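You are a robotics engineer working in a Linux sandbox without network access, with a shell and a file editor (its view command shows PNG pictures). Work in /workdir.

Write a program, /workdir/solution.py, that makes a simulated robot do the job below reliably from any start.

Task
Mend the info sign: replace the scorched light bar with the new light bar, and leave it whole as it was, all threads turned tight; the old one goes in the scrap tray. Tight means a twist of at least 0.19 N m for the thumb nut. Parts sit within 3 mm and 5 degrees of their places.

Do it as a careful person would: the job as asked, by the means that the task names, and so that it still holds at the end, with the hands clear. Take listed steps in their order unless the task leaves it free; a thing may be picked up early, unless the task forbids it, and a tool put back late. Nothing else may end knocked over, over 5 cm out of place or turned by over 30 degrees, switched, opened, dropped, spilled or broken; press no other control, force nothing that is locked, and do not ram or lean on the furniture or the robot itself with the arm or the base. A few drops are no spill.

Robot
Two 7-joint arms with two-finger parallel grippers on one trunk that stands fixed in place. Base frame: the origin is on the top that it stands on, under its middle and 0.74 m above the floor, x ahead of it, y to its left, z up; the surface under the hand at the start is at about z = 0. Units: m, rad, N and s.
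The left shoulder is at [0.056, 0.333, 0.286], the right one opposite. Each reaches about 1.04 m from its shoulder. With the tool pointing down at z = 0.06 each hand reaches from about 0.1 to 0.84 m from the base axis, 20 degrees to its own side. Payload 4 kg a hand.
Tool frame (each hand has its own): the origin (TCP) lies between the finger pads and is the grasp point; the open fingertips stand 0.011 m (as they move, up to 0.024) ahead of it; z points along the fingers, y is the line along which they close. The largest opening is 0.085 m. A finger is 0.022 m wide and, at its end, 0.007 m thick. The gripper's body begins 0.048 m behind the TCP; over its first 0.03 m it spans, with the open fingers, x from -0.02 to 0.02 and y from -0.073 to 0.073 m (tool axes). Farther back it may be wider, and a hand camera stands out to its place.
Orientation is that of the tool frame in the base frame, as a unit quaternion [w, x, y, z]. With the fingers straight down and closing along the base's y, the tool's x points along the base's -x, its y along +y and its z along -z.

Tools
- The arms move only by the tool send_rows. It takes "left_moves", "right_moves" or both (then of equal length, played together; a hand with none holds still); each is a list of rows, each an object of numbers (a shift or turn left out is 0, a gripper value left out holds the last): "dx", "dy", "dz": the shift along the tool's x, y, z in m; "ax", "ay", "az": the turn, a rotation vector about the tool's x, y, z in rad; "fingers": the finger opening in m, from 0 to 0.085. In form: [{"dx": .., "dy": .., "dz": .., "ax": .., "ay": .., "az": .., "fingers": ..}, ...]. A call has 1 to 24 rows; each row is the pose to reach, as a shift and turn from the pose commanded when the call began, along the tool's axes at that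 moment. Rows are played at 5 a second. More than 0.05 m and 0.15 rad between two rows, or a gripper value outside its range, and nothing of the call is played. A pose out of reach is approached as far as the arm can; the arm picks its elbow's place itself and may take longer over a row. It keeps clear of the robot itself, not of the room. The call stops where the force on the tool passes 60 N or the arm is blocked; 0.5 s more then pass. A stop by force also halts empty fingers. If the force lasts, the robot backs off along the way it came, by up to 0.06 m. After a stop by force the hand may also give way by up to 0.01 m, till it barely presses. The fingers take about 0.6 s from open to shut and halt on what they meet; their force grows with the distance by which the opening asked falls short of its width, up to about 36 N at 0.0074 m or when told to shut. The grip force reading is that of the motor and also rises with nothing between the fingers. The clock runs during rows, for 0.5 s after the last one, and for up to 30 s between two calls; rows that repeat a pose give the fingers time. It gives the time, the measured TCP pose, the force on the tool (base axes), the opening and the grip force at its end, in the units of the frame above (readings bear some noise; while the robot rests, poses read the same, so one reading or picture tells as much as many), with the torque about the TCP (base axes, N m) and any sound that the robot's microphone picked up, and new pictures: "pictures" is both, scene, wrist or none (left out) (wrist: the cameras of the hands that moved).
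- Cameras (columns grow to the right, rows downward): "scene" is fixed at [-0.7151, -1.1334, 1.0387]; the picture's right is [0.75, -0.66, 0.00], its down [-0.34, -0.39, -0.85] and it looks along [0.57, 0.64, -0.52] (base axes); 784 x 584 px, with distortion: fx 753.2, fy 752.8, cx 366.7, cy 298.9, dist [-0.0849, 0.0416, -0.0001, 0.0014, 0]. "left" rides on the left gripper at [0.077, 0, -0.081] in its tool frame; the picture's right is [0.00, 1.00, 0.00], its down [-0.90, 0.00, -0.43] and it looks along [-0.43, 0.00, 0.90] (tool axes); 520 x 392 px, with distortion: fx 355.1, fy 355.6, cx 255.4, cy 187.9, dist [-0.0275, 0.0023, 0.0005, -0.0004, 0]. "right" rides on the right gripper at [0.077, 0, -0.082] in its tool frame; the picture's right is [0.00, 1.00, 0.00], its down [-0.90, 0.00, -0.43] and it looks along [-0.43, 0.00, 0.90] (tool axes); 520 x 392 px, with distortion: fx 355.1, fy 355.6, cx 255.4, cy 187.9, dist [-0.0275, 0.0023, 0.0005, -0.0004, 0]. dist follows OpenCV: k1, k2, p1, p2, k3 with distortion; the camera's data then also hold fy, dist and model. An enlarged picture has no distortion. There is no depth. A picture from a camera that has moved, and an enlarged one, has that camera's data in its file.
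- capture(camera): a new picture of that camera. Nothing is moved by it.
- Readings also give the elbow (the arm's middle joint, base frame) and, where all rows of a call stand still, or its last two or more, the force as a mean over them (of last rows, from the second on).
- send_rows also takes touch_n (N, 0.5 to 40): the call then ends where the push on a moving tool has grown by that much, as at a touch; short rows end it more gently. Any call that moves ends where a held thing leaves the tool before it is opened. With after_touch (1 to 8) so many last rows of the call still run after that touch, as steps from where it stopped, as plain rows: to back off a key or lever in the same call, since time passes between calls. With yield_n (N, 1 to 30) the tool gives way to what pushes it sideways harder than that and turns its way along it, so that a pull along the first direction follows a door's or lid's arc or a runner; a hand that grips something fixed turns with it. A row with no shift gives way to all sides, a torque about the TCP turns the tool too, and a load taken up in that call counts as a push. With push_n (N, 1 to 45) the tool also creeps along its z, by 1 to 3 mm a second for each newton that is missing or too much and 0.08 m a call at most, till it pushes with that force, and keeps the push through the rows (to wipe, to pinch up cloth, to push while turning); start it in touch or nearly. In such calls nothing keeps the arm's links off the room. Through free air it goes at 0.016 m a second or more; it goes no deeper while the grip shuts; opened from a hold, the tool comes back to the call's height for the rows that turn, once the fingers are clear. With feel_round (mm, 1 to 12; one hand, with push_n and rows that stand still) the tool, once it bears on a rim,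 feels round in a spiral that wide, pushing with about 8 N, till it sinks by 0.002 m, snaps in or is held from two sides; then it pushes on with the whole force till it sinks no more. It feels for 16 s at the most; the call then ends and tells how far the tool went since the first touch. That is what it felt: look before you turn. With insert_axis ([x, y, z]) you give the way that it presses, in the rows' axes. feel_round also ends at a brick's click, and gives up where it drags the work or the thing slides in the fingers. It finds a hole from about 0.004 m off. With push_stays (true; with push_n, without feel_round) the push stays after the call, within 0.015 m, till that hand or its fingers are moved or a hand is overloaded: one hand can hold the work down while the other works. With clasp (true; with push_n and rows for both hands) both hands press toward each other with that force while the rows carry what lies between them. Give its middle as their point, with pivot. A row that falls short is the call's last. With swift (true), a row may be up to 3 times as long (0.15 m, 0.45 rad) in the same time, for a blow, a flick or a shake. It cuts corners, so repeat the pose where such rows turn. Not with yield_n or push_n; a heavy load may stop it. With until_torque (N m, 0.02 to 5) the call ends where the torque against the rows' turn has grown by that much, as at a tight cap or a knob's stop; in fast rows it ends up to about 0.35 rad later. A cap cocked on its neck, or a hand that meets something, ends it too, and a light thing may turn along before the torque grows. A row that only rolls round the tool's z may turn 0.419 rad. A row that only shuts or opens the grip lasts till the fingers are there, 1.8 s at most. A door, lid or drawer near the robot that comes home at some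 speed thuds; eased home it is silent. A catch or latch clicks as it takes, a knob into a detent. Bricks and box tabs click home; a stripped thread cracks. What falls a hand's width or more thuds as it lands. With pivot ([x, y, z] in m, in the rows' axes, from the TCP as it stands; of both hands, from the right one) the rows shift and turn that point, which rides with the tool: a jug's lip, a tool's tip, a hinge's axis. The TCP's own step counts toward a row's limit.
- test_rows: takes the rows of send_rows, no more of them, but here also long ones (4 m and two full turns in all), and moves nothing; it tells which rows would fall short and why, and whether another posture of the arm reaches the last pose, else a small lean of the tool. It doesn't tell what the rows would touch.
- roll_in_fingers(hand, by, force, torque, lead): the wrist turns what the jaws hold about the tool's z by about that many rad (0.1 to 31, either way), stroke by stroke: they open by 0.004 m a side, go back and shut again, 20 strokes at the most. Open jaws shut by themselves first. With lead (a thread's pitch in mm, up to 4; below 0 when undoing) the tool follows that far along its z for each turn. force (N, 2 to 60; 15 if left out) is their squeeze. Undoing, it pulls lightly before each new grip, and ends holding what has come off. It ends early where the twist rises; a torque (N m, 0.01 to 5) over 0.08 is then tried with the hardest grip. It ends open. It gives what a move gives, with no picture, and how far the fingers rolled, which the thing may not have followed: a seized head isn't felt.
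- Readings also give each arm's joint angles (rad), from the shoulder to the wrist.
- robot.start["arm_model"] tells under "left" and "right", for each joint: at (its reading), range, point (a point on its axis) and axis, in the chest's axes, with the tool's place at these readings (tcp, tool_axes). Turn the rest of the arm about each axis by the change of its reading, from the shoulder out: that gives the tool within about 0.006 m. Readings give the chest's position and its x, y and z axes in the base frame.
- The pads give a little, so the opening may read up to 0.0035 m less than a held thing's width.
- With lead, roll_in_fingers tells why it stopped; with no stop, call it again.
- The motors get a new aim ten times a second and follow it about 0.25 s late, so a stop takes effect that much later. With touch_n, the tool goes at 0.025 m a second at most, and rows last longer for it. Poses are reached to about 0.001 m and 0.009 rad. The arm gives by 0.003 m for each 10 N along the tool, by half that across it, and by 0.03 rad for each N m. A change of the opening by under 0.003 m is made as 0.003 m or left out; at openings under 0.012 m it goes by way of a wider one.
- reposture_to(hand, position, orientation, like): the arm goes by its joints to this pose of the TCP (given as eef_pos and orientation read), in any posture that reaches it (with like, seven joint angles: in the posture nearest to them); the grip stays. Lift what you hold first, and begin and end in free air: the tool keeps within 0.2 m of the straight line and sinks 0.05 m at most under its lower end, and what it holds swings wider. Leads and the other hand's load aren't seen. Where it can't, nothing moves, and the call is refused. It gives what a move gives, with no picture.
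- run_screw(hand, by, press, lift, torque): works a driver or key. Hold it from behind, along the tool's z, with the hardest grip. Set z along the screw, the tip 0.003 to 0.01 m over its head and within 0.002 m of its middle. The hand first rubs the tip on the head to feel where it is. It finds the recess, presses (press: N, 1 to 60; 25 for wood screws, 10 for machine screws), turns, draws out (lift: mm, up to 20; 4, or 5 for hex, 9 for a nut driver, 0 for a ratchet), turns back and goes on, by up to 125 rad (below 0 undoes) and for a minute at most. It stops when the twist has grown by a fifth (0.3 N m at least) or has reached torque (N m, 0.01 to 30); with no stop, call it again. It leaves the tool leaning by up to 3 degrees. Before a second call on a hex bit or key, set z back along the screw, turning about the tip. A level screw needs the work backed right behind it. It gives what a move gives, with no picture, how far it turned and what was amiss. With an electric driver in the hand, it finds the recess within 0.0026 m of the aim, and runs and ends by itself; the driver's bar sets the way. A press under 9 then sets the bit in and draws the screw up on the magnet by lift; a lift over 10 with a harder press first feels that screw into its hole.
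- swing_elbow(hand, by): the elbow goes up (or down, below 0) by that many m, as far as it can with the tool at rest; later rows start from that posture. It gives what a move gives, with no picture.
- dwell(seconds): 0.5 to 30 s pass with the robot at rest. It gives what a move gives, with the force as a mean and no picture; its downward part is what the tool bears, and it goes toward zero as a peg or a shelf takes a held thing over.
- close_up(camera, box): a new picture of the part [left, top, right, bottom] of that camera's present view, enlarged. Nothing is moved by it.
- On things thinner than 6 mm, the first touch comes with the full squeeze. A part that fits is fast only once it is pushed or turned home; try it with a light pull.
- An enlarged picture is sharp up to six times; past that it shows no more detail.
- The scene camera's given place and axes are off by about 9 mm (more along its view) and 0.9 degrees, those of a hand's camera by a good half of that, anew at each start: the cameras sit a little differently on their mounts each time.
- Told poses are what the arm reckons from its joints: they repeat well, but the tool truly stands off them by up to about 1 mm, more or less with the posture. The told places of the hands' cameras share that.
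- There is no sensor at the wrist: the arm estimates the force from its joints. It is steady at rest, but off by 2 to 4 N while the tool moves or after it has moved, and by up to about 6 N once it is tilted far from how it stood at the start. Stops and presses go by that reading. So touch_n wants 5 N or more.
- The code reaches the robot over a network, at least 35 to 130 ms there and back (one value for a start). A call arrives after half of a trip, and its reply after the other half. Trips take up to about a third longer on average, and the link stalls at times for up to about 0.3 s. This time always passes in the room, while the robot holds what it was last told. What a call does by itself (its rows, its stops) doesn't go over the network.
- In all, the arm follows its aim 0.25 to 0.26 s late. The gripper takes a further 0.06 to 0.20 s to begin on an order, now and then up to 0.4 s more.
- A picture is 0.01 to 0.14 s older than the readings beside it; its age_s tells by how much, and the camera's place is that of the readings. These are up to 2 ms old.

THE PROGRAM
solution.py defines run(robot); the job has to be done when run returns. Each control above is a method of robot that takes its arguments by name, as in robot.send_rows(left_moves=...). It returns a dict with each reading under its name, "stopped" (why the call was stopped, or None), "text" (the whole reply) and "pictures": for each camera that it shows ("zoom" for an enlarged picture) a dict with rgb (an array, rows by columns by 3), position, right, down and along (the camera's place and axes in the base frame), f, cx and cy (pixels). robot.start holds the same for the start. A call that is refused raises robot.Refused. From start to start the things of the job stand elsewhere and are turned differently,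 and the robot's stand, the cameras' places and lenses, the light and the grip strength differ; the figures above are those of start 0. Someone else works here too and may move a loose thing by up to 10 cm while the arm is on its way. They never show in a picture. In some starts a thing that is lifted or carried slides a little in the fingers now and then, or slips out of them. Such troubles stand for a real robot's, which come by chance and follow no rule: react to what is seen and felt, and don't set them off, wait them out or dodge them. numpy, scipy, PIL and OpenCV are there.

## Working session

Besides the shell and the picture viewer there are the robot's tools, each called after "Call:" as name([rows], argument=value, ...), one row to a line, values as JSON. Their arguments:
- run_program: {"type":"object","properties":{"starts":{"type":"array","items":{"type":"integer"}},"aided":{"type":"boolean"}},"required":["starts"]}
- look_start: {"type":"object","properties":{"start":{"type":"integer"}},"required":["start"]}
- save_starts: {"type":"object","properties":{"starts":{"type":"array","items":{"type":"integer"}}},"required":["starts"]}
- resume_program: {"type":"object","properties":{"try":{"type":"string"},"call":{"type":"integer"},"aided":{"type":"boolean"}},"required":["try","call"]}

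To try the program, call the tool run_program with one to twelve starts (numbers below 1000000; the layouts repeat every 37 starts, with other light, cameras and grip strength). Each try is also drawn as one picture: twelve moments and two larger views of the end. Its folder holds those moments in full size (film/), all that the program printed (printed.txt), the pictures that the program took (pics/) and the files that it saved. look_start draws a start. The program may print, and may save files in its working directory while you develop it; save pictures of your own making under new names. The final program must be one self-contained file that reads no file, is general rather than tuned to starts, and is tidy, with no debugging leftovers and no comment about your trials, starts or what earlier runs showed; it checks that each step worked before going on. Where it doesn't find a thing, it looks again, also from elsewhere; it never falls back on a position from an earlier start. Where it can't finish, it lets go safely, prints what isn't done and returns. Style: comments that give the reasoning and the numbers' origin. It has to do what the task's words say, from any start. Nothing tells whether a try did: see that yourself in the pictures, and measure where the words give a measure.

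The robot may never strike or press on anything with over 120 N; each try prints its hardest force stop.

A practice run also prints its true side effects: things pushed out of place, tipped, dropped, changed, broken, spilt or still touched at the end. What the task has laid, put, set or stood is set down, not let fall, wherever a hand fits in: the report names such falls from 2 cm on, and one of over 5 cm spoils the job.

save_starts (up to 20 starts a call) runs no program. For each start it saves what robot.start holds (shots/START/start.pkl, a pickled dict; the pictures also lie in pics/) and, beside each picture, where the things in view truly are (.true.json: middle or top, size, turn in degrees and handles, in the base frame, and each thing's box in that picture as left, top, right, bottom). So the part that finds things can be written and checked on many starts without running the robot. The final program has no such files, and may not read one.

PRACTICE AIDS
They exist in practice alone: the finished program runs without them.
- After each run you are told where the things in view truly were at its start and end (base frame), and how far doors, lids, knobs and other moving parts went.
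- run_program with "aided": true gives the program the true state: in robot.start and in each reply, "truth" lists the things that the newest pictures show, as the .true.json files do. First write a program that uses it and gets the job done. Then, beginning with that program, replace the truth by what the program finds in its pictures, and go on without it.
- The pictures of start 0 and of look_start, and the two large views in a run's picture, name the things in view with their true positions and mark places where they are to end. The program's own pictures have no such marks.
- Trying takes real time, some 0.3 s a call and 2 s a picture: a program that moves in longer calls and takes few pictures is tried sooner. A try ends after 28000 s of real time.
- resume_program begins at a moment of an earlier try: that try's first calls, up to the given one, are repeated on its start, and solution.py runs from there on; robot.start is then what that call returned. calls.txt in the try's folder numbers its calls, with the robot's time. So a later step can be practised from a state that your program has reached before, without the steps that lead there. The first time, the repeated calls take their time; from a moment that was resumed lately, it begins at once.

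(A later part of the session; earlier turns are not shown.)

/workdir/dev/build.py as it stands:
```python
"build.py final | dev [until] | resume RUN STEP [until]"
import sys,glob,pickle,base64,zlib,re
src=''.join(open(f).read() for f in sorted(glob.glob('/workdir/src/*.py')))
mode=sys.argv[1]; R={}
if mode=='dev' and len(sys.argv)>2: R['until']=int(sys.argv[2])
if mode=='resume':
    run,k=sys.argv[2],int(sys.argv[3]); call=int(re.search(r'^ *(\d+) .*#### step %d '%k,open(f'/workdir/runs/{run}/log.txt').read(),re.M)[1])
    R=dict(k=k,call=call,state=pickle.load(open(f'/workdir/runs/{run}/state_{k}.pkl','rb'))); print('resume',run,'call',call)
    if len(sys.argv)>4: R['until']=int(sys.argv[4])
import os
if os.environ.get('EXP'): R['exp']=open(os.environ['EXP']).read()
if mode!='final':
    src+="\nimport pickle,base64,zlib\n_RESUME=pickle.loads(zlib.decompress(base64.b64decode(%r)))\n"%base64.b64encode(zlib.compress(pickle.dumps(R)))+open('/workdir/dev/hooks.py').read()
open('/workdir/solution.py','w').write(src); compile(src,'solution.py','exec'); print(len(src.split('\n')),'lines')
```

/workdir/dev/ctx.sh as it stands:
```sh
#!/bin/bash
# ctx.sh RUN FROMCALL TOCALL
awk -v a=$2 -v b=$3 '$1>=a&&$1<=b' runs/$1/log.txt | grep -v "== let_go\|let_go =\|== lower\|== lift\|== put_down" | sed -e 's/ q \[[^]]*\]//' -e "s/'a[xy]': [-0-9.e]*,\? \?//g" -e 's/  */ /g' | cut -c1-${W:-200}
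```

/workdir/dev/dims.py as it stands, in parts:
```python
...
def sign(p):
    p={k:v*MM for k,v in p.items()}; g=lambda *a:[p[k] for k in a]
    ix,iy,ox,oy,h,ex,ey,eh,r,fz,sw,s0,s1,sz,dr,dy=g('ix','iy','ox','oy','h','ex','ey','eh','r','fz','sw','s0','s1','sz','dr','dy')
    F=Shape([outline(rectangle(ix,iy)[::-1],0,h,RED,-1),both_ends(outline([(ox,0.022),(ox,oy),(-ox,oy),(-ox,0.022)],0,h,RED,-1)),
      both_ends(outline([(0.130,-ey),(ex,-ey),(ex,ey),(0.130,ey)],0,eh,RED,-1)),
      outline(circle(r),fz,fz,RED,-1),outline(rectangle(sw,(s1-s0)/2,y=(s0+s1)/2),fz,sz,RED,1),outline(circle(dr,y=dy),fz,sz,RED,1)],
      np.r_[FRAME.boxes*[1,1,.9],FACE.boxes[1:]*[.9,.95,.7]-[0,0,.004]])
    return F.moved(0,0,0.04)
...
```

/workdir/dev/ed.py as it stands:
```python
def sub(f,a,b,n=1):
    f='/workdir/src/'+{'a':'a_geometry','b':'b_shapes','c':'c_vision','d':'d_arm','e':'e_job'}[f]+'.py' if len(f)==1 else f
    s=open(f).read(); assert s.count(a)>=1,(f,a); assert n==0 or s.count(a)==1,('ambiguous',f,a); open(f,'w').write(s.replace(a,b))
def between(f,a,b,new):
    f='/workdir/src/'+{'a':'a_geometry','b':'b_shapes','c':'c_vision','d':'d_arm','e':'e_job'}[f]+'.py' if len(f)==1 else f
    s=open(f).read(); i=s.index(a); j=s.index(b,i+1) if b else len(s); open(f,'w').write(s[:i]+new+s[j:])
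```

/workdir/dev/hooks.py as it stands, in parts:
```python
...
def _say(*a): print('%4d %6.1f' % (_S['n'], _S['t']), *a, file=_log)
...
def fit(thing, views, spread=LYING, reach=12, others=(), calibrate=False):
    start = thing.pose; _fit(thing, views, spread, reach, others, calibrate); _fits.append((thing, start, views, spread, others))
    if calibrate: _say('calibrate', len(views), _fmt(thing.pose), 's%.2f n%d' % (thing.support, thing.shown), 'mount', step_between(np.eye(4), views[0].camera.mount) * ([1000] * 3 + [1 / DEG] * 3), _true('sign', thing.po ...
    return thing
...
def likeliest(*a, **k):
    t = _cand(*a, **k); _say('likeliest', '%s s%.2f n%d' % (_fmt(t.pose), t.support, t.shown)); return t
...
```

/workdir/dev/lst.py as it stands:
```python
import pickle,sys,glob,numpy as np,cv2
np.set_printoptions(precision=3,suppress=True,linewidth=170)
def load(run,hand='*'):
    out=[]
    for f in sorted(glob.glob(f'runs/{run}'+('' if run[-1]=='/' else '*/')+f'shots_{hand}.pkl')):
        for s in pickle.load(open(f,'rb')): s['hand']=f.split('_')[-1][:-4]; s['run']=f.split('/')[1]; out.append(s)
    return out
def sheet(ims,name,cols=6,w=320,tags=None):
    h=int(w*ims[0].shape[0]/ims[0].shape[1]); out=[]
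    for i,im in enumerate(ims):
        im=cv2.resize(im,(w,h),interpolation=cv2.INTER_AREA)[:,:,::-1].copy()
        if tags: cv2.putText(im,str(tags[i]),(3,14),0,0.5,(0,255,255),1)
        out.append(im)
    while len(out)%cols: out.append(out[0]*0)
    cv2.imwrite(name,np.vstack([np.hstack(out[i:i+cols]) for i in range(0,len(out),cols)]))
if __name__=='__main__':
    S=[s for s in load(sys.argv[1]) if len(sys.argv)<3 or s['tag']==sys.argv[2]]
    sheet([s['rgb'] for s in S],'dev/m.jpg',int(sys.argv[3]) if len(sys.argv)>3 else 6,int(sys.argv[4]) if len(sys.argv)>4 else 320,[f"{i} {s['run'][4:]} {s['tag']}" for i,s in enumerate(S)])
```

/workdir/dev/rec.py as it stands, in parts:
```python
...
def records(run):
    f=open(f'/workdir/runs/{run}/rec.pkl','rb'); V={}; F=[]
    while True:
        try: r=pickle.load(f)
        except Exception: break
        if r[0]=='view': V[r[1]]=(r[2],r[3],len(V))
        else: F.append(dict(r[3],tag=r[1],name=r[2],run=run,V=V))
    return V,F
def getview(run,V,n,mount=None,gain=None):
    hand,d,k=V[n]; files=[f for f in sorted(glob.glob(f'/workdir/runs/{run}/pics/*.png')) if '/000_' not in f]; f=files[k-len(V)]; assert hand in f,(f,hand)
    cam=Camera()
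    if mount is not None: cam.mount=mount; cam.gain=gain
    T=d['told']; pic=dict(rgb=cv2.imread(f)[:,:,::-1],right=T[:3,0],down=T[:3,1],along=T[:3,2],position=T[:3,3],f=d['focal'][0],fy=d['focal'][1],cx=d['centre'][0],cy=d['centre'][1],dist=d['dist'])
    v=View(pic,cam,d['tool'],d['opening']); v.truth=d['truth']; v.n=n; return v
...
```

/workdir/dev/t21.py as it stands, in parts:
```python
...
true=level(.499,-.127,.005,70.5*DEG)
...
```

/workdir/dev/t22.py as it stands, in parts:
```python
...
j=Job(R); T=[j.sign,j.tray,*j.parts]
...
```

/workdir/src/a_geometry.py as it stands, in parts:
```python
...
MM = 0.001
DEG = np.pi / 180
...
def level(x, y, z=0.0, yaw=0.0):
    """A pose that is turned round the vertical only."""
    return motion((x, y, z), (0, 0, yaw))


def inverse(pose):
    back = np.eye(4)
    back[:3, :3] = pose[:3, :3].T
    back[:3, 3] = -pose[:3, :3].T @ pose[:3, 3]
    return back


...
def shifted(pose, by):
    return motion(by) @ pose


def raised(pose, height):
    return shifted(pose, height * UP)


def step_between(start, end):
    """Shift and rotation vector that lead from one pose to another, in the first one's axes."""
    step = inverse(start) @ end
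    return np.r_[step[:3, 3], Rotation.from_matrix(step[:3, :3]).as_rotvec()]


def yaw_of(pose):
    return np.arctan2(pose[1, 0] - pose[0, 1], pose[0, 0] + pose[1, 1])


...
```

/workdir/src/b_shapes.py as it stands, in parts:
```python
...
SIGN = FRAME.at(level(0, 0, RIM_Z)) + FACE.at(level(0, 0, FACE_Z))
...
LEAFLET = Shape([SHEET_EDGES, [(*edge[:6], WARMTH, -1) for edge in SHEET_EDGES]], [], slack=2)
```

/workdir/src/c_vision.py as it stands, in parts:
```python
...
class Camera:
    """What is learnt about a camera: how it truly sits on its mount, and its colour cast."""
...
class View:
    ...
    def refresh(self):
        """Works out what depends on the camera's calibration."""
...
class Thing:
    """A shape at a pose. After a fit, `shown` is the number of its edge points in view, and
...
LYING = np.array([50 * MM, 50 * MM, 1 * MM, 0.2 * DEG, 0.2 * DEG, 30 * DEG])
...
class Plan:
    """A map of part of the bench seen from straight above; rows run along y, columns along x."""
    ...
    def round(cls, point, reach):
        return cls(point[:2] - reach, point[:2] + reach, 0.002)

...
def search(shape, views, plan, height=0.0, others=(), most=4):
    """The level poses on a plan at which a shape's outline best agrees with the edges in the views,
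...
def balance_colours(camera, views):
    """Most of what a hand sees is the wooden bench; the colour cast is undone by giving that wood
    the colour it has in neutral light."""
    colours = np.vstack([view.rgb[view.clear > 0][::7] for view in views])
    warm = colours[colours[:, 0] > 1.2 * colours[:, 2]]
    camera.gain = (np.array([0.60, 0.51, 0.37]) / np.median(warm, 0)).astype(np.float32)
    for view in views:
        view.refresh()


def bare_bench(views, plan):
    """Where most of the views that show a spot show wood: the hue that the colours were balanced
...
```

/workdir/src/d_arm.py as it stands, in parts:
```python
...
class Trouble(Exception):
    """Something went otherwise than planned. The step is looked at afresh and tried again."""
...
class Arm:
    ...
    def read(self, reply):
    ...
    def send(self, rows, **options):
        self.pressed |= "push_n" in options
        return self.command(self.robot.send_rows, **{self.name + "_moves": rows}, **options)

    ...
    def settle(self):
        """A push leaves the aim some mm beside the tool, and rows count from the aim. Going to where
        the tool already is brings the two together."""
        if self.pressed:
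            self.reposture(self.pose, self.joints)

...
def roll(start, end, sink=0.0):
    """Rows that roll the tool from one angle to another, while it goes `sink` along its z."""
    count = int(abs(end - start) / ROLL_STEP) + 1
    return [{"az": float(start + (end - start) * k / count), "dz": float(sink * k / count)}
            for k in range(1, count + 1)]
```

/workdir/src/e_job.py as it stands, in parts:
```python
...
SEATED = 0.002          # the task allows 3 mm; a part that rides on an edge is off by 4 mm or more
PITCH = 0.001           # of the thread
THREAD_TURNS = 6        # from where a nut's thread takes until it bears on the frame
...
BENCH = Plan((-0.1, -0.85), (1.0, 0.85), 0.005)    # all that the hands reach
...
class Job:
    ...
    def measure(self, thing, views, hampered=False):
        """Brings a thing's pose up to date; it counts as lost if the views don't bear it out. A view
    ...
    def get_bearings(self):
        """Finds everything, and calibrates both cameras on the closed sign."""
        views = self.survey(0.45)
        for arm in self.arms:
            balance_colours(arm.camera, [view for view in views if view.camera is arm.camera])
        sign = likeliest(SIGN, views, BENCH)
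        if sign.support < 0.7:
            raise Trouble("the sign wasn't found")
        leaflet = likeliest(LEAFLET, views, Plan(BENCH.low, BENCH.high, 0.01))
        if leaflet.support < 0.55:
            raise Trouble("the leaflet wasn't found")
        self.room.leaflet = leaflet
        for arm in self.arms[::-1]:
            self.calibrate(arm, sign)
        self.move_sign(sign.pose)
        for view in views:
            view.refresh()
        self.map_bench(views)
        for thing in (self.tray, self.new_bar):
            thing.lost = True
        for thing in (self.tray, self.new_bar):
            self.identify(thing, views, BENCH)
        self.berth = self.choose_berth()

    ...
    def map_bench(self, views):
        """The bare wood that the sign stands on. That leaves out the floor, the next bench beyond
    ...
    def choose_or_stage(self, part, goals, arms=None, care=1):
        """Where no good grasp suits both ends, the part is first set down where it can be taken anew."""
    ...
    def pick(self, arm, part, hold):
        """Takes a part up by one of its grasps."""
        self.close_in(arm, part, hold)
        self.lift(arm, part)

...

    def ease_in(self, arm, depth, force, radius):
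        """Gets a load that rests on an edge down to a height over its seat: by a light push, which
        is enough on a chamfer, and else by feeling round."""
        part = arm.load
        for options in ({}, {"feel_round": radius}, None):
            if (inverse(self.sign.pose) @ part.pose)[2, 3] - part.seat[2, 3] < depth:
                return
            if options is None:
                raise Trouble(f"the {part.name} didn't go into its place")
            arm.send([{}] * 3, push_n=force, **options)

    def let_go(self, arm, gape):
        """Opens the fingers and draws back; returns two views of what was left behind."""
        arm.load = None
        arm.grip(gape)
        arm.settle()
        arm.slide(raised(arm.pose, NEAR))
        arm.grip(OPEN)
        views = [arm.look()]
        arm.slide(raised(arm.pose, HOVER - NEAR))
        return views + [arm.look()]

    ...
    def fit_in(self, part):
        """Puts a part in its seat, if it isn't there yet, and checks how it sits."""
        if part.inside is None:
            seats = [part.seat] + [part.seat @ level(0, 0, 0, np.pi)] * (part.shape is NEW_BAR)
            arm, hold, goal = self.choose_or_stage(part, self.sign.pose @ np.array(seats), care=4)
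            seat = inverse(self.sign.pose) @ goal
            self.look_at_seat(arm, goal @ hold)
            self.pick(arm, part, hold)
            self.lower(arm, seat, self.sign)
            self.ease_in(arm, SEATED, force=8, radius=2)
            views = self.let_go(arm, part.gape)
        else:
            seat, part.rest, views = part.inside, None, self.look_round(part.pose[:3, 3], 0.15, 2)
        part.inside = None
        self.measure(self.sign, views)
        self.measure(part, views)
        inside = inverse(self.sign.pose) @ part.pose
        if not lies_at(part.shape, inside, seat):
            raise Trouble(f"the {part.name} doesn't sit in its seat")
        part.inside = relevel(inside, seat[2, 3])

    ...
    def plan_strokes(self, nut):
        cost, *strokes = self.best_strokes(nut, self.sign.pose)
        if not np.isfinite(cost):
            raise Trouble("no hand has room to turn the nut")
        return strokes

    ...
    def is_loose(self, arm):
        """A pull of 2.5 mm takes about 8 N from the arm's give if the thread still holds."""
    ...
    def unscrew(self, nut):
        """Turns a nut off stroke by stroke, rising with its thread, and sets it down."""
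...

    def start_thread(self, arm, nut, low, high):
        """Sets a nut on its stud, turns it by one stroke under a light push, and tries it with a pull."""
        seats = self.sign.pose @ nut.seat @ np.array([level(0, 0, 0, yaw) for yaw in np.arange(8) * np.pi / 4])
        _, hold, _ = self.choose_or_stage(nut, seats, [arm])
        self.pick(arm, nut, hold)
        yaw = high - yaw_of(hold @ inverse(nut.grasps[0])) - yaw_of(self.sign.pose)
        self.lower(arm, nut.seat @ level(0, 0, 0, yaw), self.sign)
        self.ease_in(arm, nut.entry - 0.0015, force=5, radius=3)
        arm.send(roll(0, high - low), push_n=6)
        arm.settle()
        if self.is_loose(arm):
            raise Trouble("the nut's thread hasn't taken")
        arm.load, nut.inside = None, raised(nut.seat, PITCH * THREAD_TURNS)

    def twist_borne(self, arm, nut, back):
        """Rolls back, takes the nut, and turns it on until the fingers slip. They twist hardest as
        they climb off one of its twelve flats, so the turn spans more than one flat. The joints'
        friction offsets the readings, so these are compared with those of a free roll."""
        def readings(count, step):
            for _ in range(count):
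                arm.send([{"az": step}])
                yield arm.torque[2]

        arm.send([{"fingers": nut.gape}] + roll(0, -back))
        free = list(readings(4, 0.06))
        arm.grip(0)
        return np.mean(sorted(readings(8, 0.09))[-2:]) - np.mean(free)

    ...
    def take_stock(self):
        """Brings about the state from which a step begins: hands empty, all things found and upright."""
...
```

```bash
cd /workdir && python - <<'E'
import re,glob,numpy as np
S=[];L=[];rows=[]
for f in sorted(glob.glob('runs/04[2-9]*/log.txt')):
    t=open(f).read().split('\n'); k=0; step=0; cur=None
    for i,l in enumerate(t):
        m=re.search(r'#### step (\d+)',l)
        if m: step=int(m[1])
        if '== get_bearings' in l: k=0
        m=re.search(r'likeliest .* s([\d.]+) n(\d+)',l)
        if m and step==1: (S if k==0 else L).append(float(m[1])); k+=1
        m=re.search(r'check_hold thumb nut \([-\d.]+ [-\d.]+ ([-\d.]+).* z(-?\d+) y',l)
        if m: zerr=float(m[1])-int(m[2])
        m=re.search(r'measure sign \([-\d.]+ [-\d.]+ ([-\d.]+)',l)
        if m: sz=float(m[1])
        m=re.search(r'lower = ([-\d.]+)',l)
        if m and step>=14 and 'ease_in' in t[i+1]:
            nxt=[]
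            for x in t[i+2:i+6]:
                mm=re.search(r'send (\d+)x.*?-> \([-\d.]+ [-\d.]+ ([-\d.]+)',x)
                if 'TROUBLE' in x: nxt.append('TROUBLE');break
                if not mm: break
                nxt.append(('feel' if 'feel_round' in x else 'turn' if "'az'" in x else 'push')+' '+mm[2])
            z0=re.search(r'-> \([-\d.]+ [-\d.]+ ([-\d.]+)',t[i-1])[1]
            rows.append((float(m[1])*1000,round(zerr,1),sz,f.split('/')[1],z0,nxt))
print('sign',np.sort(S)[:12],np.median(S)); print('leaflet',np.sort(L)[:12],np.median(L))
h=np.array([r[0] for r in rows]); print(len(h),np.round(np.sort(h),1))
for r in sorted(rows):
    if r[0]>7.0: print(r)
E
W=240 dev/ctx.sh 045_start69 379 385; W=240 dev/ctx.sh 045_start69 411 417;  W=240 dev/ctx.sh 045_start69 443 449
```

```text
sign [0.69 0.74 0.82 0.82 0.83 0.87 0.9  0.91 0.93 0.93 0.93 0.93] 0.94
leaflet [0.62 0.74 0.75 0.76 0.79 0.82 0.83 0.83 0.84 0.84 0.85 0.86] 0.86
59 [ 4.5  5.2  5.2  5.3  5.3  5.5  5.7  5.8  5.8  5.9  5.9  5.9  5.9  5.9
  5.9  6.   6.   6.   6.1  6.1  6.1  6.1  6.1  6.1  6.2  6.2  6.3  6.3
  6.3  6.3  6.3  6.4  6.4  6.5  6.5  6.5  6.6  6.6  6.7  6.7  6.7  6.7
  6.8  6.8  6.9  7.   7.1  7.7  7.7  7.9  7.9  8.3  8.6  9.1  9.2  9.2
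  9.6  9.8 10.7]
(7.1000000000000005, 0.7, 0.1, '044_start59', '86.1', ['turn 85.6'])
(7.7, -0.2, 0.1, '044_start51', '87.7', ['push 87.7', 'feel 84.9', 'turn 84.6'])
(7.7, 0.4, -0.2, '045_start63', '85.9', ['push 84.5', 'turn 84.0'])
(7.9, 0.2, 0.0, '042_start9', '87.6', ['push 85.4', 'turn 84.7', 'push 84.6'])
(7.9, 1.0, -0.5, '045_start69', '85.9', ['push 85.9', 'feel 85.6', 'TROUBLE'])
(8.3, 0.2, 0.7, '045_start60', '88.2', ['push 88.2', 'feel 85.3', 'turn 84.9'])
(8.6, -0.8, 0.0, '044_start44', '87.9', ['push 87.9', 'feel 84.9', 'turn 84.2'])
(9.1, 0.3, 0.0, '042_start5', '87.9', ['push 87.9', 'feel 85.1', 'turn 84.5', 'push 84.4'])
(9.2, -0.4, 0.0, '045_start71', '87.6', ['push 85.7', 'turn 84.6'])
(9.2, 0.0, -0.1, '044_start59', '88.0', ['push 88.0', 'feel 85.1', 'turn 84.7'])
(9.6, -0.3, -0.4, '045_start67', '88.3', ['push 88.3', 'feel 85.4', 'turn 84.9'])
(9.799999999999999, -0.5, -0.7, '044_start40', '88.0', ['push 87.6', 'feel 84.9', 'turn 84.4'])
(10.7, 1.6, -0.4, '045_start69', '89.1', ['push 88.7', 'feel 86.4', 'TROUBLE'])
 379 788.1 measure thumb nut (220.3 -70.1 0.0 | 0.00 -0.00 135.19) d [-0.06 -0.38 0.01 0. -0. -0. ] s1.00 n55 fits 1 TRUE [221. -71.] z0 y-90.0 t0
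 380 789.4 L send 1x{'fingers': 0.037} -> (219.5 -69.7 68.1 | 0.13 0.32 -134.72) F [ 0.1 -0.4 0.2] Tz -0.16 w 0.0367 
 381 791.3 L send 1x{'dx': 0.0001, 'dy': 0.0008, 'dz': 0.0346, 'az': 0.0016} {'touch_n': 8} -> (221.2 -70.1 33.6 | -0.15 -0.06 -134.82) F [-0.1 -0.6 1. ] Tz 0.19 w 0.0367 
 382 792.5 L send 1x{'fingers': 0.0} -> (221.3 -70.3 33.4 | -0.04 -0.11 -134.82) F [-0.7 -0.4 0.4] Tz 0.16 w 0.024 
 383 793.7 L send 1x{'dz': -0.017} {'touch_n': 8} -> (221.4 -70.8 51.0 | -0.09 -0.21 -134.82) F [-0.8 0.1 -2.2] Tz -0.25 w 0.024 
 384 794.8 L send 2x{'dx': -0.0002, 'dy': -0.0001, 'dz': -0.0674} -> (221.1 -70.3 118.8 | -0.09 -0.21 -134.82) F [ 0.8 0. -0.8] Tz -0.09 w 0.024 
 385 796.1 L repo -> (356.9 -66.7 122.2 | -0.01 -0.26 -121.43) F [-1.3 -1.3 0.2] Tz -0.02 w 0.024 
 411 834.6 measure thumb nut (219.4 -70.2 0.0 | -0.00 0.00 135.15) d [ 0.33 -0.6 0.01 -0. 0. 0. ] s1.00 n55 fits 1 TRUE [220. -71.] z0 y-90.0 t0
 412 836.0 L send 1x{'fingers': 0.037} -> (219.3 -71.4 68.7 | 0.06 -0.15 -134.97) F [0.3 0.7 0.8] Tz 0.09 w 0.0372 
 413 838.0 L send 1x{'dx': 0.0011, 'dy': -0.0008, 'dz': 0.0352, 'az': -0.0021} {'touch_n': 8} -> (219.5 -70.1 33.6 | 0.02 -0.26 -134.97) F [1.1 0.4 1.4] Tz 0.06 w 0.0372 
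 414 839.1 L send 1x{'fingers': 0.0} -> (219.7 -69.9 33.7 | 0.02 -0.26 -134.87) F [0.7 0.4 0.9] Tz 0.06 w 0.024 
 415 840.4 L send 1x{'dx': -0.0001, 'dz': -0.017} {'touch_n': 8} -> (219.8 -70.7 50.5 | 0.06 -0.15 -134.97) F [ 0. -0.2 -2.4] Tz -0.15 w 0.024 
 416 841.5 L send 2x{'dx': -0.0002, 'dy': 0.0001, 'dz': -0.0682} -> (219.7 -70.5 119.3 | 0.06 -0.15 -134.97) F [ 0.2 0.1 -0.9] Tz -0.12 w 0.024 
 417 842.9 L repo -> (356.0 -66.0 123.6 | -0.32 -0.34 -121.33) F [-0.8 -0.2 0.3] Tz -0.01 w 0.024 
 443 869.3 measure thumb nut (219.9 -71.5 0.0 | -0.00 0.00 135.04) d [-0.2 -0.55 0.02 -0. 0. 0. ] s1.00 n55 fits 1 TRUE [220. -72.] z0 y-90.0 t0
 444 870.5 L send 1x{'fingers': 0.037} -> (218.9 -72.6 68.1 | 0.06 -0.15 -134.97) F [0. 0. 0.] Tz 0.2 w 0.0367 
 445 872.5 L send 1x{'dx': 0.0016, 'dy': -0.0001, 'dz': 0.0346, 'az': -0.0002} {'touch_n': 8} -> (219.5 -70.7 33.2 | 0.06 -0.15 -134.97) F [0.4 0.2 2.8] Tz 0.09 w 0.0367 
 446 873.6 L send 1x{'fingers': 0.0} -> (219.7 -71.2 33.5 | 0.06 -0.15 -134.97) F [ 0.2 -0.9 0.5] Tz 0.04 w 0.024 
 447 874.9 L send 1x{'dz': -0.017} {'touch_n': 8} -> (219.7 -71.6 50.8 | 0.06 -0.15 -134.97) F [ 0. 0.3 -1.4] Tz -0.08 w 0.024 
 448 876.0 L send 2x{'dx': -0.0002, 'dy': 0.0001, 'dz': -0.0677} -> (219.6 -71.0 118.7 | 0.06 -0.15 -134.97) F [-0.1 -1.5 -1.2] Tz -0.16 w 0.024 
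 449 877.5 L repo -> (351.8 -65.4 122.3 | -0.00 0.00 -121.33) F [ 0. -1.1 -0.1] Tz 0.06 w 0.024 
```

```bash
cd /workdir && grep -H likeliest runs/04[2-9]*/log.txt | grep -E 's0\.[67]|s0\.8[0-3]' | cut -c1-140; cat dev/rec.py; ls runs/045_start69/pics | head -5
```

```text
runs/042_start25/log.txt:  23   50.7 likeliest (584.4 -341.5 -1.1 | -0.03 0.14 -83.47) s0.83 n470
runs/044_start44/log.txt:  22   53.7 likeliest (306.7 116.8 3.6 | -0.09 0.35 71.00) s0.83 n2255
runs/044_start52/log.txt:  22   49.7 likeliest (479.7 -194.5 -0.0 | -0.01 0.01 -78.74) s0.79 n690
runs/044_start55/log.txt:  22   50.4 likeliest (247.0 -109.9 -1.5 | 0.20 -0.24 -106.74) s0.82 n2265
runs/044_start55/log.txt:  22   50.4 likeliest (507.6 -232.4 -0.2 | -0.03 -0.05 -82.74) s0.74 n634
runs/044_start56/log.txt:  23   56.5 likeliest (529.0 -116.7 -0.0 | -0.01 -0.03 -81.63) s0.62 n598
runs/045_start60/log.txt:  22   51.5 likeliest (535.2 -3.5 -0.0 | -0.01 -0.04 -92.00) s0.75 n698
runs/045_start67/log.txt:  23   52.5 likeliest (377.7 87.7 -2.5 | 0.08 0.30 -67.19) s0.82 n2167
runs/045_start67/log.txt:  23   52.5 likeliest (536.6 -14.3 0.0 | 0.00 -0.02 -87.66) s0.82 n704
runs/045_start68/log.txt:  22   55.7 likeliest (561.8 2.6 -0.0 | -0.01 -0.04 -87.12) s0.83 n694
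runs/045_start69/log.txt:  22   48.9 likeliest (410.7 74.1 0.9 | 0.13 0.44 -109.41) s0.69 n2252
runs/045_start69/log.txt:  43   99.2 likeliest (399.3 73.5 -6.3 | -0.06 0.67 -109.37) s0.74 n2189
runs/045_start69/log.txt:  43   99.2 likeliest (601.0 -7.7 -0.1 | -0.02 0.06 -93.72) s0.76 n586
from lib import *
import pickle
np.set_printoptions(precision=2,suppress=True,linewidth=200)
def records(run):
    f=open(f'/workdir/runs/{run}/rec.pkl','rb'); V={}; F=[]
    while True:
        try: r=pickle.load(f)
        except Exception: break
        if r[0]=='view': V[r[1]]=(r[2],r[3],len(V))
        else: F.append(dict(r[3],tag=r[1],name=r[2],run=run,V=V))
    return V,F
def getview(run,V,n,mount=None,gain=None):
    hand,d,k=V[n]; files=[f for f in sorted(glob.glob(f'/workdir/runs/{run}/pics/*.png')) if '/000_' not in f]; f=files[k-len(V)]; assert hand in f,(f,hand)
    cam=Camera()
    if mount is not None: cam.mount=mount; cam.gain=gain
    T=d['told']; pic=dict(rgb=cv2.imread(f)[:,:,::-1],right=T[:3,0],down=T[:3,1],along=T[:3,2],position=T[:3,3],f=d['focal'][0],fy=d['focal'][1],cx=d['centre'][0],cy=d['centre'][1],dist=d['dist'])
    v=View(pic,cam,d['tool'],d['opening']); v.truth=d['truth']; v.n=n; return v
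def fitviews(f): return [getview(f['run'],f['V'],n,f['mount'],f['gain']) for n in f['views']]
def others(f):
    return [Thing(Shape([np.zeros((0,8))],b),p) for b,p in f['others']]
import re
def cameras(run,V,upto):
    "mounts (from the log) and gains (from the first survey) as they were at call upto"
    out={}; hand=None
    for l in open(f'/workdir/runs/{run}/log.txt'):
        m=re.match(r' *(\d+) ',l)
        if not m or int(m[1])>upto: break
        if '== calibrate' in l: hand=l.split()[4]
        if 'mount [' in l: x=np.array(l.split('mount [')[1].split(']')[0].split(),float); out[hand]=motion(x[:3]*MM,x[3:]*DEG)
    for hand in out:
        vs=[getview(run,V,n) for n in list(V)[:8] if V[n][0]==hand]; cam=Camera(); balance_colours(cam,vs); out[hand]=(out[hand],cam.gain)
    return out
000_left.json
000_left.png
000_right.json
000_right.png
000_scene.json
```

```bash
cd /workdir/dev && cat lib.py | head -20; cat > first.py <<'E'
from rec import *
import sys
ROUGH=np.array([50*MM,50*MM,10*MM,1*DEG,1*DEG,30*DEG])
def cands(shape,views,plan,spread):
    out=[]
    for pose in search(shape,views,plan):
        fits=[fit(Thing(shape,pose),[v],spread,reach=8) for v in views]
        p=Thing(shape,max(fits,key=merit).pose); p.shown=sum(o.shown for o in fits); p.support=sum(o.shown*o.support for o in fits)/max(p.shown,1); p.fits=fits; out.append(p)
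    return sorted(out,key=merit,reverse=True)
def fmt(T): return '(%.0f %.0f %.0f|%.1f)'%(*T[:3,3]*1000,yaw_of(T)/DEG)
for run in sys.argv[1:]:
    V,F=records(run); ns=list(V)[:8]; views=[getview(run,V,n) for n in ns]
    for hand in('left','right'):
        cam=Camera(); vs=[v for v in views if V[v.n][0]==hand]
        for v in vs: v.camera=cam
        balance_colours(cam,vs)
    for name,shape,plan in(('sign',SIGN,BENCH),('leaf',LEAFLET,Plan(BENCH.low,BENCH.high,0.01))):
        print(run,name,end=': ')
        for sp in(LYING,ROUGH):
            c=cands(shape,views,plan,sp); print(fmt(c[0].pose),' '.join('%.2f/%d'%(x.support,x.shown) for x in c),end='  ||  ')
        print(['%.2f/%d'%(f.support,f.shown) for f in c[0].fits if f.shown] if name=='leaf' else '',flush=True)
E
python first.py 045_start69 044_start56 044_start55 045_start60 044_start52 045_start67 044_start44 045_start61
```

```text
import glob,sys,time
for _f in sorted(glob.glob('/workdir/src/*.py')): exec(compile(open(_f).read(),_f,'exec'))
sys.path.insert(0,'/workdir/dev')
from lst import load,sheet
def mkview(s,cam):
    T=np.eye(4); T[:3,:3]=s['R']; T[:3,3]=s['p']; return View(s,cam,T,s['w'])
def true(S,name):
    for s in S:
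        t=s['truth']; t=t['things'] if isinstance(t,dict) else t
        for x in t or []:
            if x['name']==name: return level(*x['centre'][:2],0,np.radians(x['yaw']))
def draw(view,things,scale=2,others=()):
    im=np.clip(view.rgb*view.camera.gain*255,0,255).astype(np.uint8); im=cv2.resize(im,None,fx=scale,fy=scale,interpolation=cv2.INTER_CUBIC)
    m=cv2.resize(view.clear,None,fx=scale,fy=scale,interpolation=0); im[(m-cv2.erode(m,None))>0]=(255,0,255)
    for t in things:
        P,px,n,ch,sg=visible_edges(view,t,[o for o in list(things)+list(others) if o is not t])
        if not len(P): continue
        d,st=find_edges(view,px,n,ch,sg,2)
        for p,nn,dd,ss in zip(px,n,d,st):
            ok=ss>FAINT and abs(dd)<1.2
045_start69 sign: (411 74 1|-109.4) 0.69/2252 0.19/584 0.12/874 0.12/918  ||  (404 77 -17|-109.5) 0.87/2267 0.20/588 0.14/878 0.11/937  ||  
045_start69 leaf: (598 -11 -0|-93.6) 0.86/634 0.40/574 0.38/426 0.20/852  ||  (591 -7 -21|-94.3) 0.84/666 0.41/562 0.38/424 0.19/858  ||  ['0.93/76', '0.85/88', '0.88/164', '0.88/96', '0.87/70', '0.72/172']
044_start56 sign: (331 -6 -5|-107.2) 0.93/2310 0.16/940 0.13/1546 0.12/1511  ||  (342 1 -14|-107.1) 0.95/2325 0.20/1511 0.18/1546 0.20/950  ||  
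044_start56 leaf: (529 -117 -0|-81.6) 0.62/598 0.34/490 0.31/552 0.32/510  ||  (529 -138 0|-81.8) 0.76/594 0.37/548 0.36/520 0.35/490  ||  ['0.31/26', '0.92/96', '0.87/108', '0.97/92', '0.00/8', '0.02/92', '0.99/172']
044_start55 sign: (247 -110 -1|-106.7) 0.82/2265 0.29/1022 0.22/1051 0.21/1274  ||  (247 -110 -1|-106.6) 0.82/2265 0.33/1014 0.24/1048 0.21/1267  ||  
044_start55 leaf: (508 -232 -0|-82.7) 0.74/634 0.60/310 0.26/654 0.20/840  ||  (498 -249 9|-82.7) 0.90/630 0.57/336 0.27/664 0.24/862  ||  ['0.85/78', '0.71/62', '0.99/202', '0.67/84', '1.00/62', '0.96/142']
045_start60 sign: (364 -61 -6|-65.7) 0.96/2257 0.33/639 0.21/1390 0.19/1024  ||  (364 -60 -8|-65.7) 0.98/2257 0.34/640 0.21/1397 0.19/1010  ||  
045_start60 leaf: (535 -4 -0|-92.0) 0.75/698 0.35/542 0.32/428 0.18/776  ||  (534 -4 8|-92.2) 0.76/726 0.37/568 0.32/456 0.19/788  ||  ['0.88/80', '0.87/118', '0.65/156', '0.69/170', '0.72/116', '0.87/86']
044_start52 sign: (257 -52 3|-121.1) 0.95/2352 0.31/1263 0.22/1573 0.20/1466  ||  (257 -52 4|-121.1) 0.95/2350 0.30/1235 0.24/1454 0.24/1558  ||  
044_start52 leaf: (480 -195 -0|-78.7) 0.79/690 0.31/576 0.25/770 0.20/862  ||  (469 -189 16|-79.0) 0.87/680 0.31/776 0.31/576 0.24/848  ||  ['0.98/106', '0.40/70', '0.80/220', '1.00/102', '1.00/62', '0.97/120']
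045_start67 sign: (378 88 -2|-67.2) 0.82/2167 0.23/622 0.18/634 0.17/633  ||  (378 88 -3|-67.2) 0.82/2165 0.26/620 0.19/633 0.19/634  ||  
045_start67 leaf: (537 -14 0|-87.7) 0.82/704 0.34/642 0.36/528 0.27/810  ||  (531 -33 12|-87.9) 0.84/702 0.37/636 0.38/538 0.26/874  ||  ['0.83/78', '0.86/110', '0.67/168', '0.97/86', '0.90/106', '0.90/154']
044_start44 sign: (307 117 4|71.0) 0.83/2255 0.20/884 0.19/1072 0.12/1406  ||  (307 117 4|71.0) 0.84/2250 0.21/884 0.18/1371 0.20/1038  ||  
044_start44 leaf: (568 -115 -0|-91.8) 0.90/574 0.26/738 0.23/714 0.19/722  ||  (569 -116 -1|-92.0) 0.92/576 0.26/732 0.25/712 0.20/738  ||  ['0.93/42', '1.00/76', '0.89/116', '0.96/102', '0.00/2', '1.00/76', '0.85/162']
045_start61 sign: (413 209 2|-91.1) 0.97/2282 0.25/1870 0.19/606 0.18/633  ||  (413 210 2|-91.1) 0.97/2281 0.26/1833 0.19/606 0.18/632  ||  
045_start61 leaf: (601 100 1|-97.4) 0.89/554 0.24/748 0.15/814 0.15/744  ||  (600 100 3|-97.8) 0.93/556 0.26/744 0.16/736 0.14/814  ||  ['1.00/86', '1.00/74', '1.00/134', '0.76/54', '0.84/62', '0.90/146']
```

```bash
cd /workdir/dev && cat > leaf2.py <<'E'
from rec import *
import sys,os
A=[];B=[]
for d in sorted(glob.glob('/workdir/runs/04[45]*')):
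    run=os.path.basename(d); V,F=records(run); log=open(d+'/log.txt').read()
    if 'sign wasn' in log: ns=list(V)[8:16]
    else: ns=list(V)[:8]
    st=pickle.load(open(d+'/state_2.pkl','rb')); cams=dict(zip(('left','right'),st['arms']))
    views=[getview(run,V,n,*cams[V[n][0]][:2]) for n in ns]
    tr=[t for v in views for t in v.truth if t['name']=='repair leaflet'][0]
    T=level(*tr['centre'][:2],0,np.radians(tr['yaw']))
    t=fit(Thing(LEAFLET,st['leaflet']),views,reach=8)
    e=[step_between(T,p)[[0,1,5]]*[1000,1000,1/DEG] for p in(st['leaflet'],t.pose)]; A.append(e[0]);B.append(e[1]); print(run,*e,'%.2f'%t.support)
for X in A,B: print(np.mean(X,0),np.std(X,0),np.ptp(X,axis=0))
E
python leaf2.py
```

```text
Traceback (most recent call last):
  File "/workdir/dev/leaf2.py", line 10, in <module>
    tr=[t for v in views for t in v.truth if t['name']=='repair leaflet'][0]
       ~~~~~~~~~~~~~~~~~~~~~~~~~~~~~~~~~~~~~~~~~~~~~~~~~~~~~~~~~~~~~~~~~~^^^
IndexError: list index out of range
```

```bash
cd /workdir/dev && python - <<'E'
s=open('leaf2.py').read()
s=s.replace("tr=[t for v in views for t in v.truth if t['name']=='repair leaflet'][0]","""tr=[t for f in glob.glob('/workdir/shots/%d/pics/*.true.json'%(int(run.split('start')[1])%37)) for t in (lambda j:j['things'] if isinstance(j,dict) else j)(json.load(open(f))) if t['name']=='repair leaflet']
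    if not tr: continue
    tr=tr[0]""").replace('import sys,os','import sys,os,json')
open('leaf2.py','w').write(s)
E
python leaf2.py
```

```text
044_start37 [  -0.3  -100.58   -0.29] [  0.27 -94.02  -0.33] 0.91
044_start40 [ -1.71 -96.76   0.55] [ -0.57 -94.9    0.55] 0.91
044_start44 [ -1.33 -94.88   0.23] [  0.23 -92.54   0.  ] 0.92
044_start47 [ -3.75 -94.81   0.48] [ -0.93 -94.33   0.12] 0.89
044_start49 [  2.46 -98.33  -0.47] [ -1.14 -95.84  -0.28] 0.93
044_start51 [ -0.37 -96.09  -0.53] [ -0.23 -96.19  -0.05] 0.88
044_start52 [  1.31 -92.65  -0.74] [ -1.25 -95.95  -0.4 ] 0.79
044_start53 [ -3.16 -91.2    0.91] [  0.9  -95.45   0.48] 0.86
044_start55 [-12.7  -98.62   0.26] [  0.14 -96.93   0.2 ] 0.80
044_start56 [ -11.74 -104.43   -0.63] [ -1.41 -96.12   0.12] 0.82
044_start57 [  1.04 -93.59   0.31] [  0.34 -95.43   0.17] 0.87
044_start59 [   7.51 -103.63    0.38] [ -0.1  -97.79   0.39] 0.81
045_start60 [  3.75 -92.77   0.  ] [ -0.26 -95.29   0.43] 0.78
045_start61 [ -3.25 -91.13  -0.44] [ -0.88 -94.5   -0.55] 0.88
045_start63 [  -2.86 -101.86   -1.23] [ -1.35 -94.58  -0.38] 0.94
045_start64 [ -0.31 -90.77   0.08] [ -0.62 -96.77  -0.2 ] 0.83
045_start65 [ -1.75 -99.49   1.2 ] [ -1.77 -94.64   0.21] 0.86
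045_start66 [ -5.82 -93.1    0.03] [ -0.06 -94.04   0.33] 0.88
045_start67 [ -9.13 -99.14   0.34] [ -2.28 -93.44   0.35] 0.79
045_start68 [  -0.04 -103.31   -0.12] [  1.52 -95.74   0.44] 0.87
045_start69 [  2.9  -88.05   0.28] [ -2.45 -95.53  -0.05] 0.89
045_start70 [ -5.13 -84.56   0.11] [ -1.52 -95.05   0.27] 0.90
045_start71 [ -3.13 -99.78  -0.2 ] [  0.88 -97.77   0.39] 0.88
045_start72 [  1.52 -92.18  -0.47] [ -2.34 -96.    -0.33] 0.88
[ -1.92 -95.9    0.  ] [4.59 5.03 0.54] [20.21 19.86  2.42]
[ -0.62 -95.37   0.08] [1.05 1.24 0.32] [3.97 5.25 1.1 ]
```

```bash
cd /workdir && python - <<'E'
import sys; sys.path.insert(0,'dev')
from ed import *
between('e','''        sign = likeliest(SIGN, views, BENCH)
''','''        for arm in self.arms[::-1]:
''','''        sign = likeliest(SIGN, views, BENCH)
        leaflet = likeliest(LEAFLET, views, Plan(BENCH.low, BENCH.high, 0.01))
        for name, found in (("sign", sign), ("leaflet", leaflet)):
            if found.support < 0.5:    # the cameras' errors still cost up to a third of it
                raise Trouble(f"the {name} wasn't found")
        self.room.leaflet = leaflet
''')
sub('e','''            view.refresh()
        self.map_bench(views)
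''','''            view.refresh()
        fit(leaflet, views, reach=8)
        self.map_bench(views)
''')
between('e','''    def ease_in(self''','''    def let_go(self''','''    def ease_in(self, arm):
        """Gets a load that rests on an edge down into its seat: by a light push, which is enough on
        a chamfer, and else by feeling round as far as the cameras may be off."""
        part = arm.load
        for options in ({}, {"feel_round": 2}, None):
            if (inverse(self.sign.pose) @ part.pose)[2, 3] - part.seat[2, 3] < SEATED:
                return
            if options is None:
                raise Trouble(f"the {part.name} didn't go into its place")
            arm.send([{}] * 3, push_n=8, **options)

''')
sub('e','self.ease_in(arm, SEATED, force=8, radius=2)','self.ease_in(arm)')
between('e','''    def start_thread(self''','''    def twist_borne(self''','''    def start_thread(self, arm, nut, low, high):
        """Sets a nut on its stud and turns it by one stroke under a light push. It may have slid in
        the fingers, so its height doesn't tell whether it only stands on the stud's tip; a pull does."""
        def takes():
            arm.send(roll(0, high - low), push_n=6)
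            arm.settle()
            return not self.is_loose(arm)

        seats = self.sign.pose @ nut.seat @ np.array([level(0, 0, 0, yaw) for yaw in np.arange(8) * np.pi / 4])
        _, hold, _ = self.choose_or_stage(nut, seats, [arm])
        self.pick(arm, nut, hold)
        yaw = high - yaw_of(hold @ inverse(nut.grasps[0])) - yaw_of(self.sign.pose)
        self.lower(arm, nut.seat @ level(0, 0, 0, yaw), self.sign)
        if not takes():
            arm.send(roll(0, low - high))
            arm.send([{}] * 3, push_n=5, feel_round=3)
            if not takes():
                raise Trouble("the nut's thread hasn't taken")
        arm.load, nut.inside = None, raised(nut.seat, PITCH * THREAD_TURNS)

''')
E
cat > dev/exp_rim.py <<'E'
# place the nut with deliberate offsets, start its thread, and take it off again
nut = job.nuts[0]; _lower = job.lower
for off in [(1.2,0,0),(0,1.8,0),(-2.5,0,0),(0,-1.0,0),(-1.2,1.2,0),(2,-2,0)]:
    def lower(arm, place, base=None, off=off):
        if base is job.sign:
            _say('OFFSET', off)
            r = _lower(arm, shifted(place, np.array(off) * MM), base)
            return r
        return _lower(arm, place, base)
    job.lower = lower
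    try:
        job.take_stock()
        arm, low, high = job.plan_strokes(nut)
        job.start_thread(arm, nut, low, high)
        _say('TAKEN', off)
        nut.inside = raised(nut.seat, PITCH * (THREAD_TURNS - 0.64))
        job.measure(job.sign, job.let_go(arm, nut.gape))
        job.unscrew(nut)
    except Trouble as e:
        _say('EXPTROUBLE', e)
job.lower = _lower
E
EXP=dev/exp_rim.py python dev/build.py resume 045_start63 14 15
```

```text
resume 045_start63 call 330
2008 lines
```

Call:
resume_program(try="045_start63", call=330, aided=true)

```text
start 63: the program ran to its end; ended at 1873 s after 614 calls; force stops 1, the hardest at 113 N; side effects: none; picture: runs/046_start63/film.png
truly, at the start (base frame, m): sign housing middle [0.42, -0.046, 0.027], turned -119.0 degrees; new light bar middle [0.251, -0.373, 0.008], turned 135.0 degrees; sign face middle [0.42, -0.046, 0.047], turned -119.0 degrees; sign frame middle [0.42, -0.046, 0.047], turned -119.0 degrees; thumb nut middle [0.49, 0.081, 0.053], turned -119.0 degrees; thumb nut middle [0.35, -0.173, 0.053], turned -119.0 degrees; scrap top [0.449, -0.463, 0.004], turned -66.0 degrees; scrap tray middle [0.449, -0.463, 0.014], turned -66.0 degrees; repair leaflet middle [0.735, -0.164, 0.133], turned -90.0 degrees
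truly, at the end (base frame, m): sign housing middle [0.416, -0.042, 0.027], turned -119.0 degrees; sign face middle [0.416, -0.042, 0.047], turned -119.0 degrees; sign frame middle [0.416, -0.041, 0.047], turned -119.0 degrees; thumb nut middle [0.486, 0.085, 0.053], turned -102.0 degrees; thumb nut middle [0.346, -0.169, 0.053], turned -27.0 degrees; scorched light bar middle [0.45, -0.462, 0.012], turned 114.0 degrees; scrap top [0.449, -0.463, 0.004], turned -66.0 degrees
Setback: the nut is no longer on its stud.
Setback: the left arm fell short of its aim.
Setback: the nut is no longer on its stud.
Setback: the right arm fell short of its aim.
Setback: the nut is no longer on its stud.
Setback: the left arm fell short of its aim.
Not done: screw a thumb nut tight; clear the hands.
```

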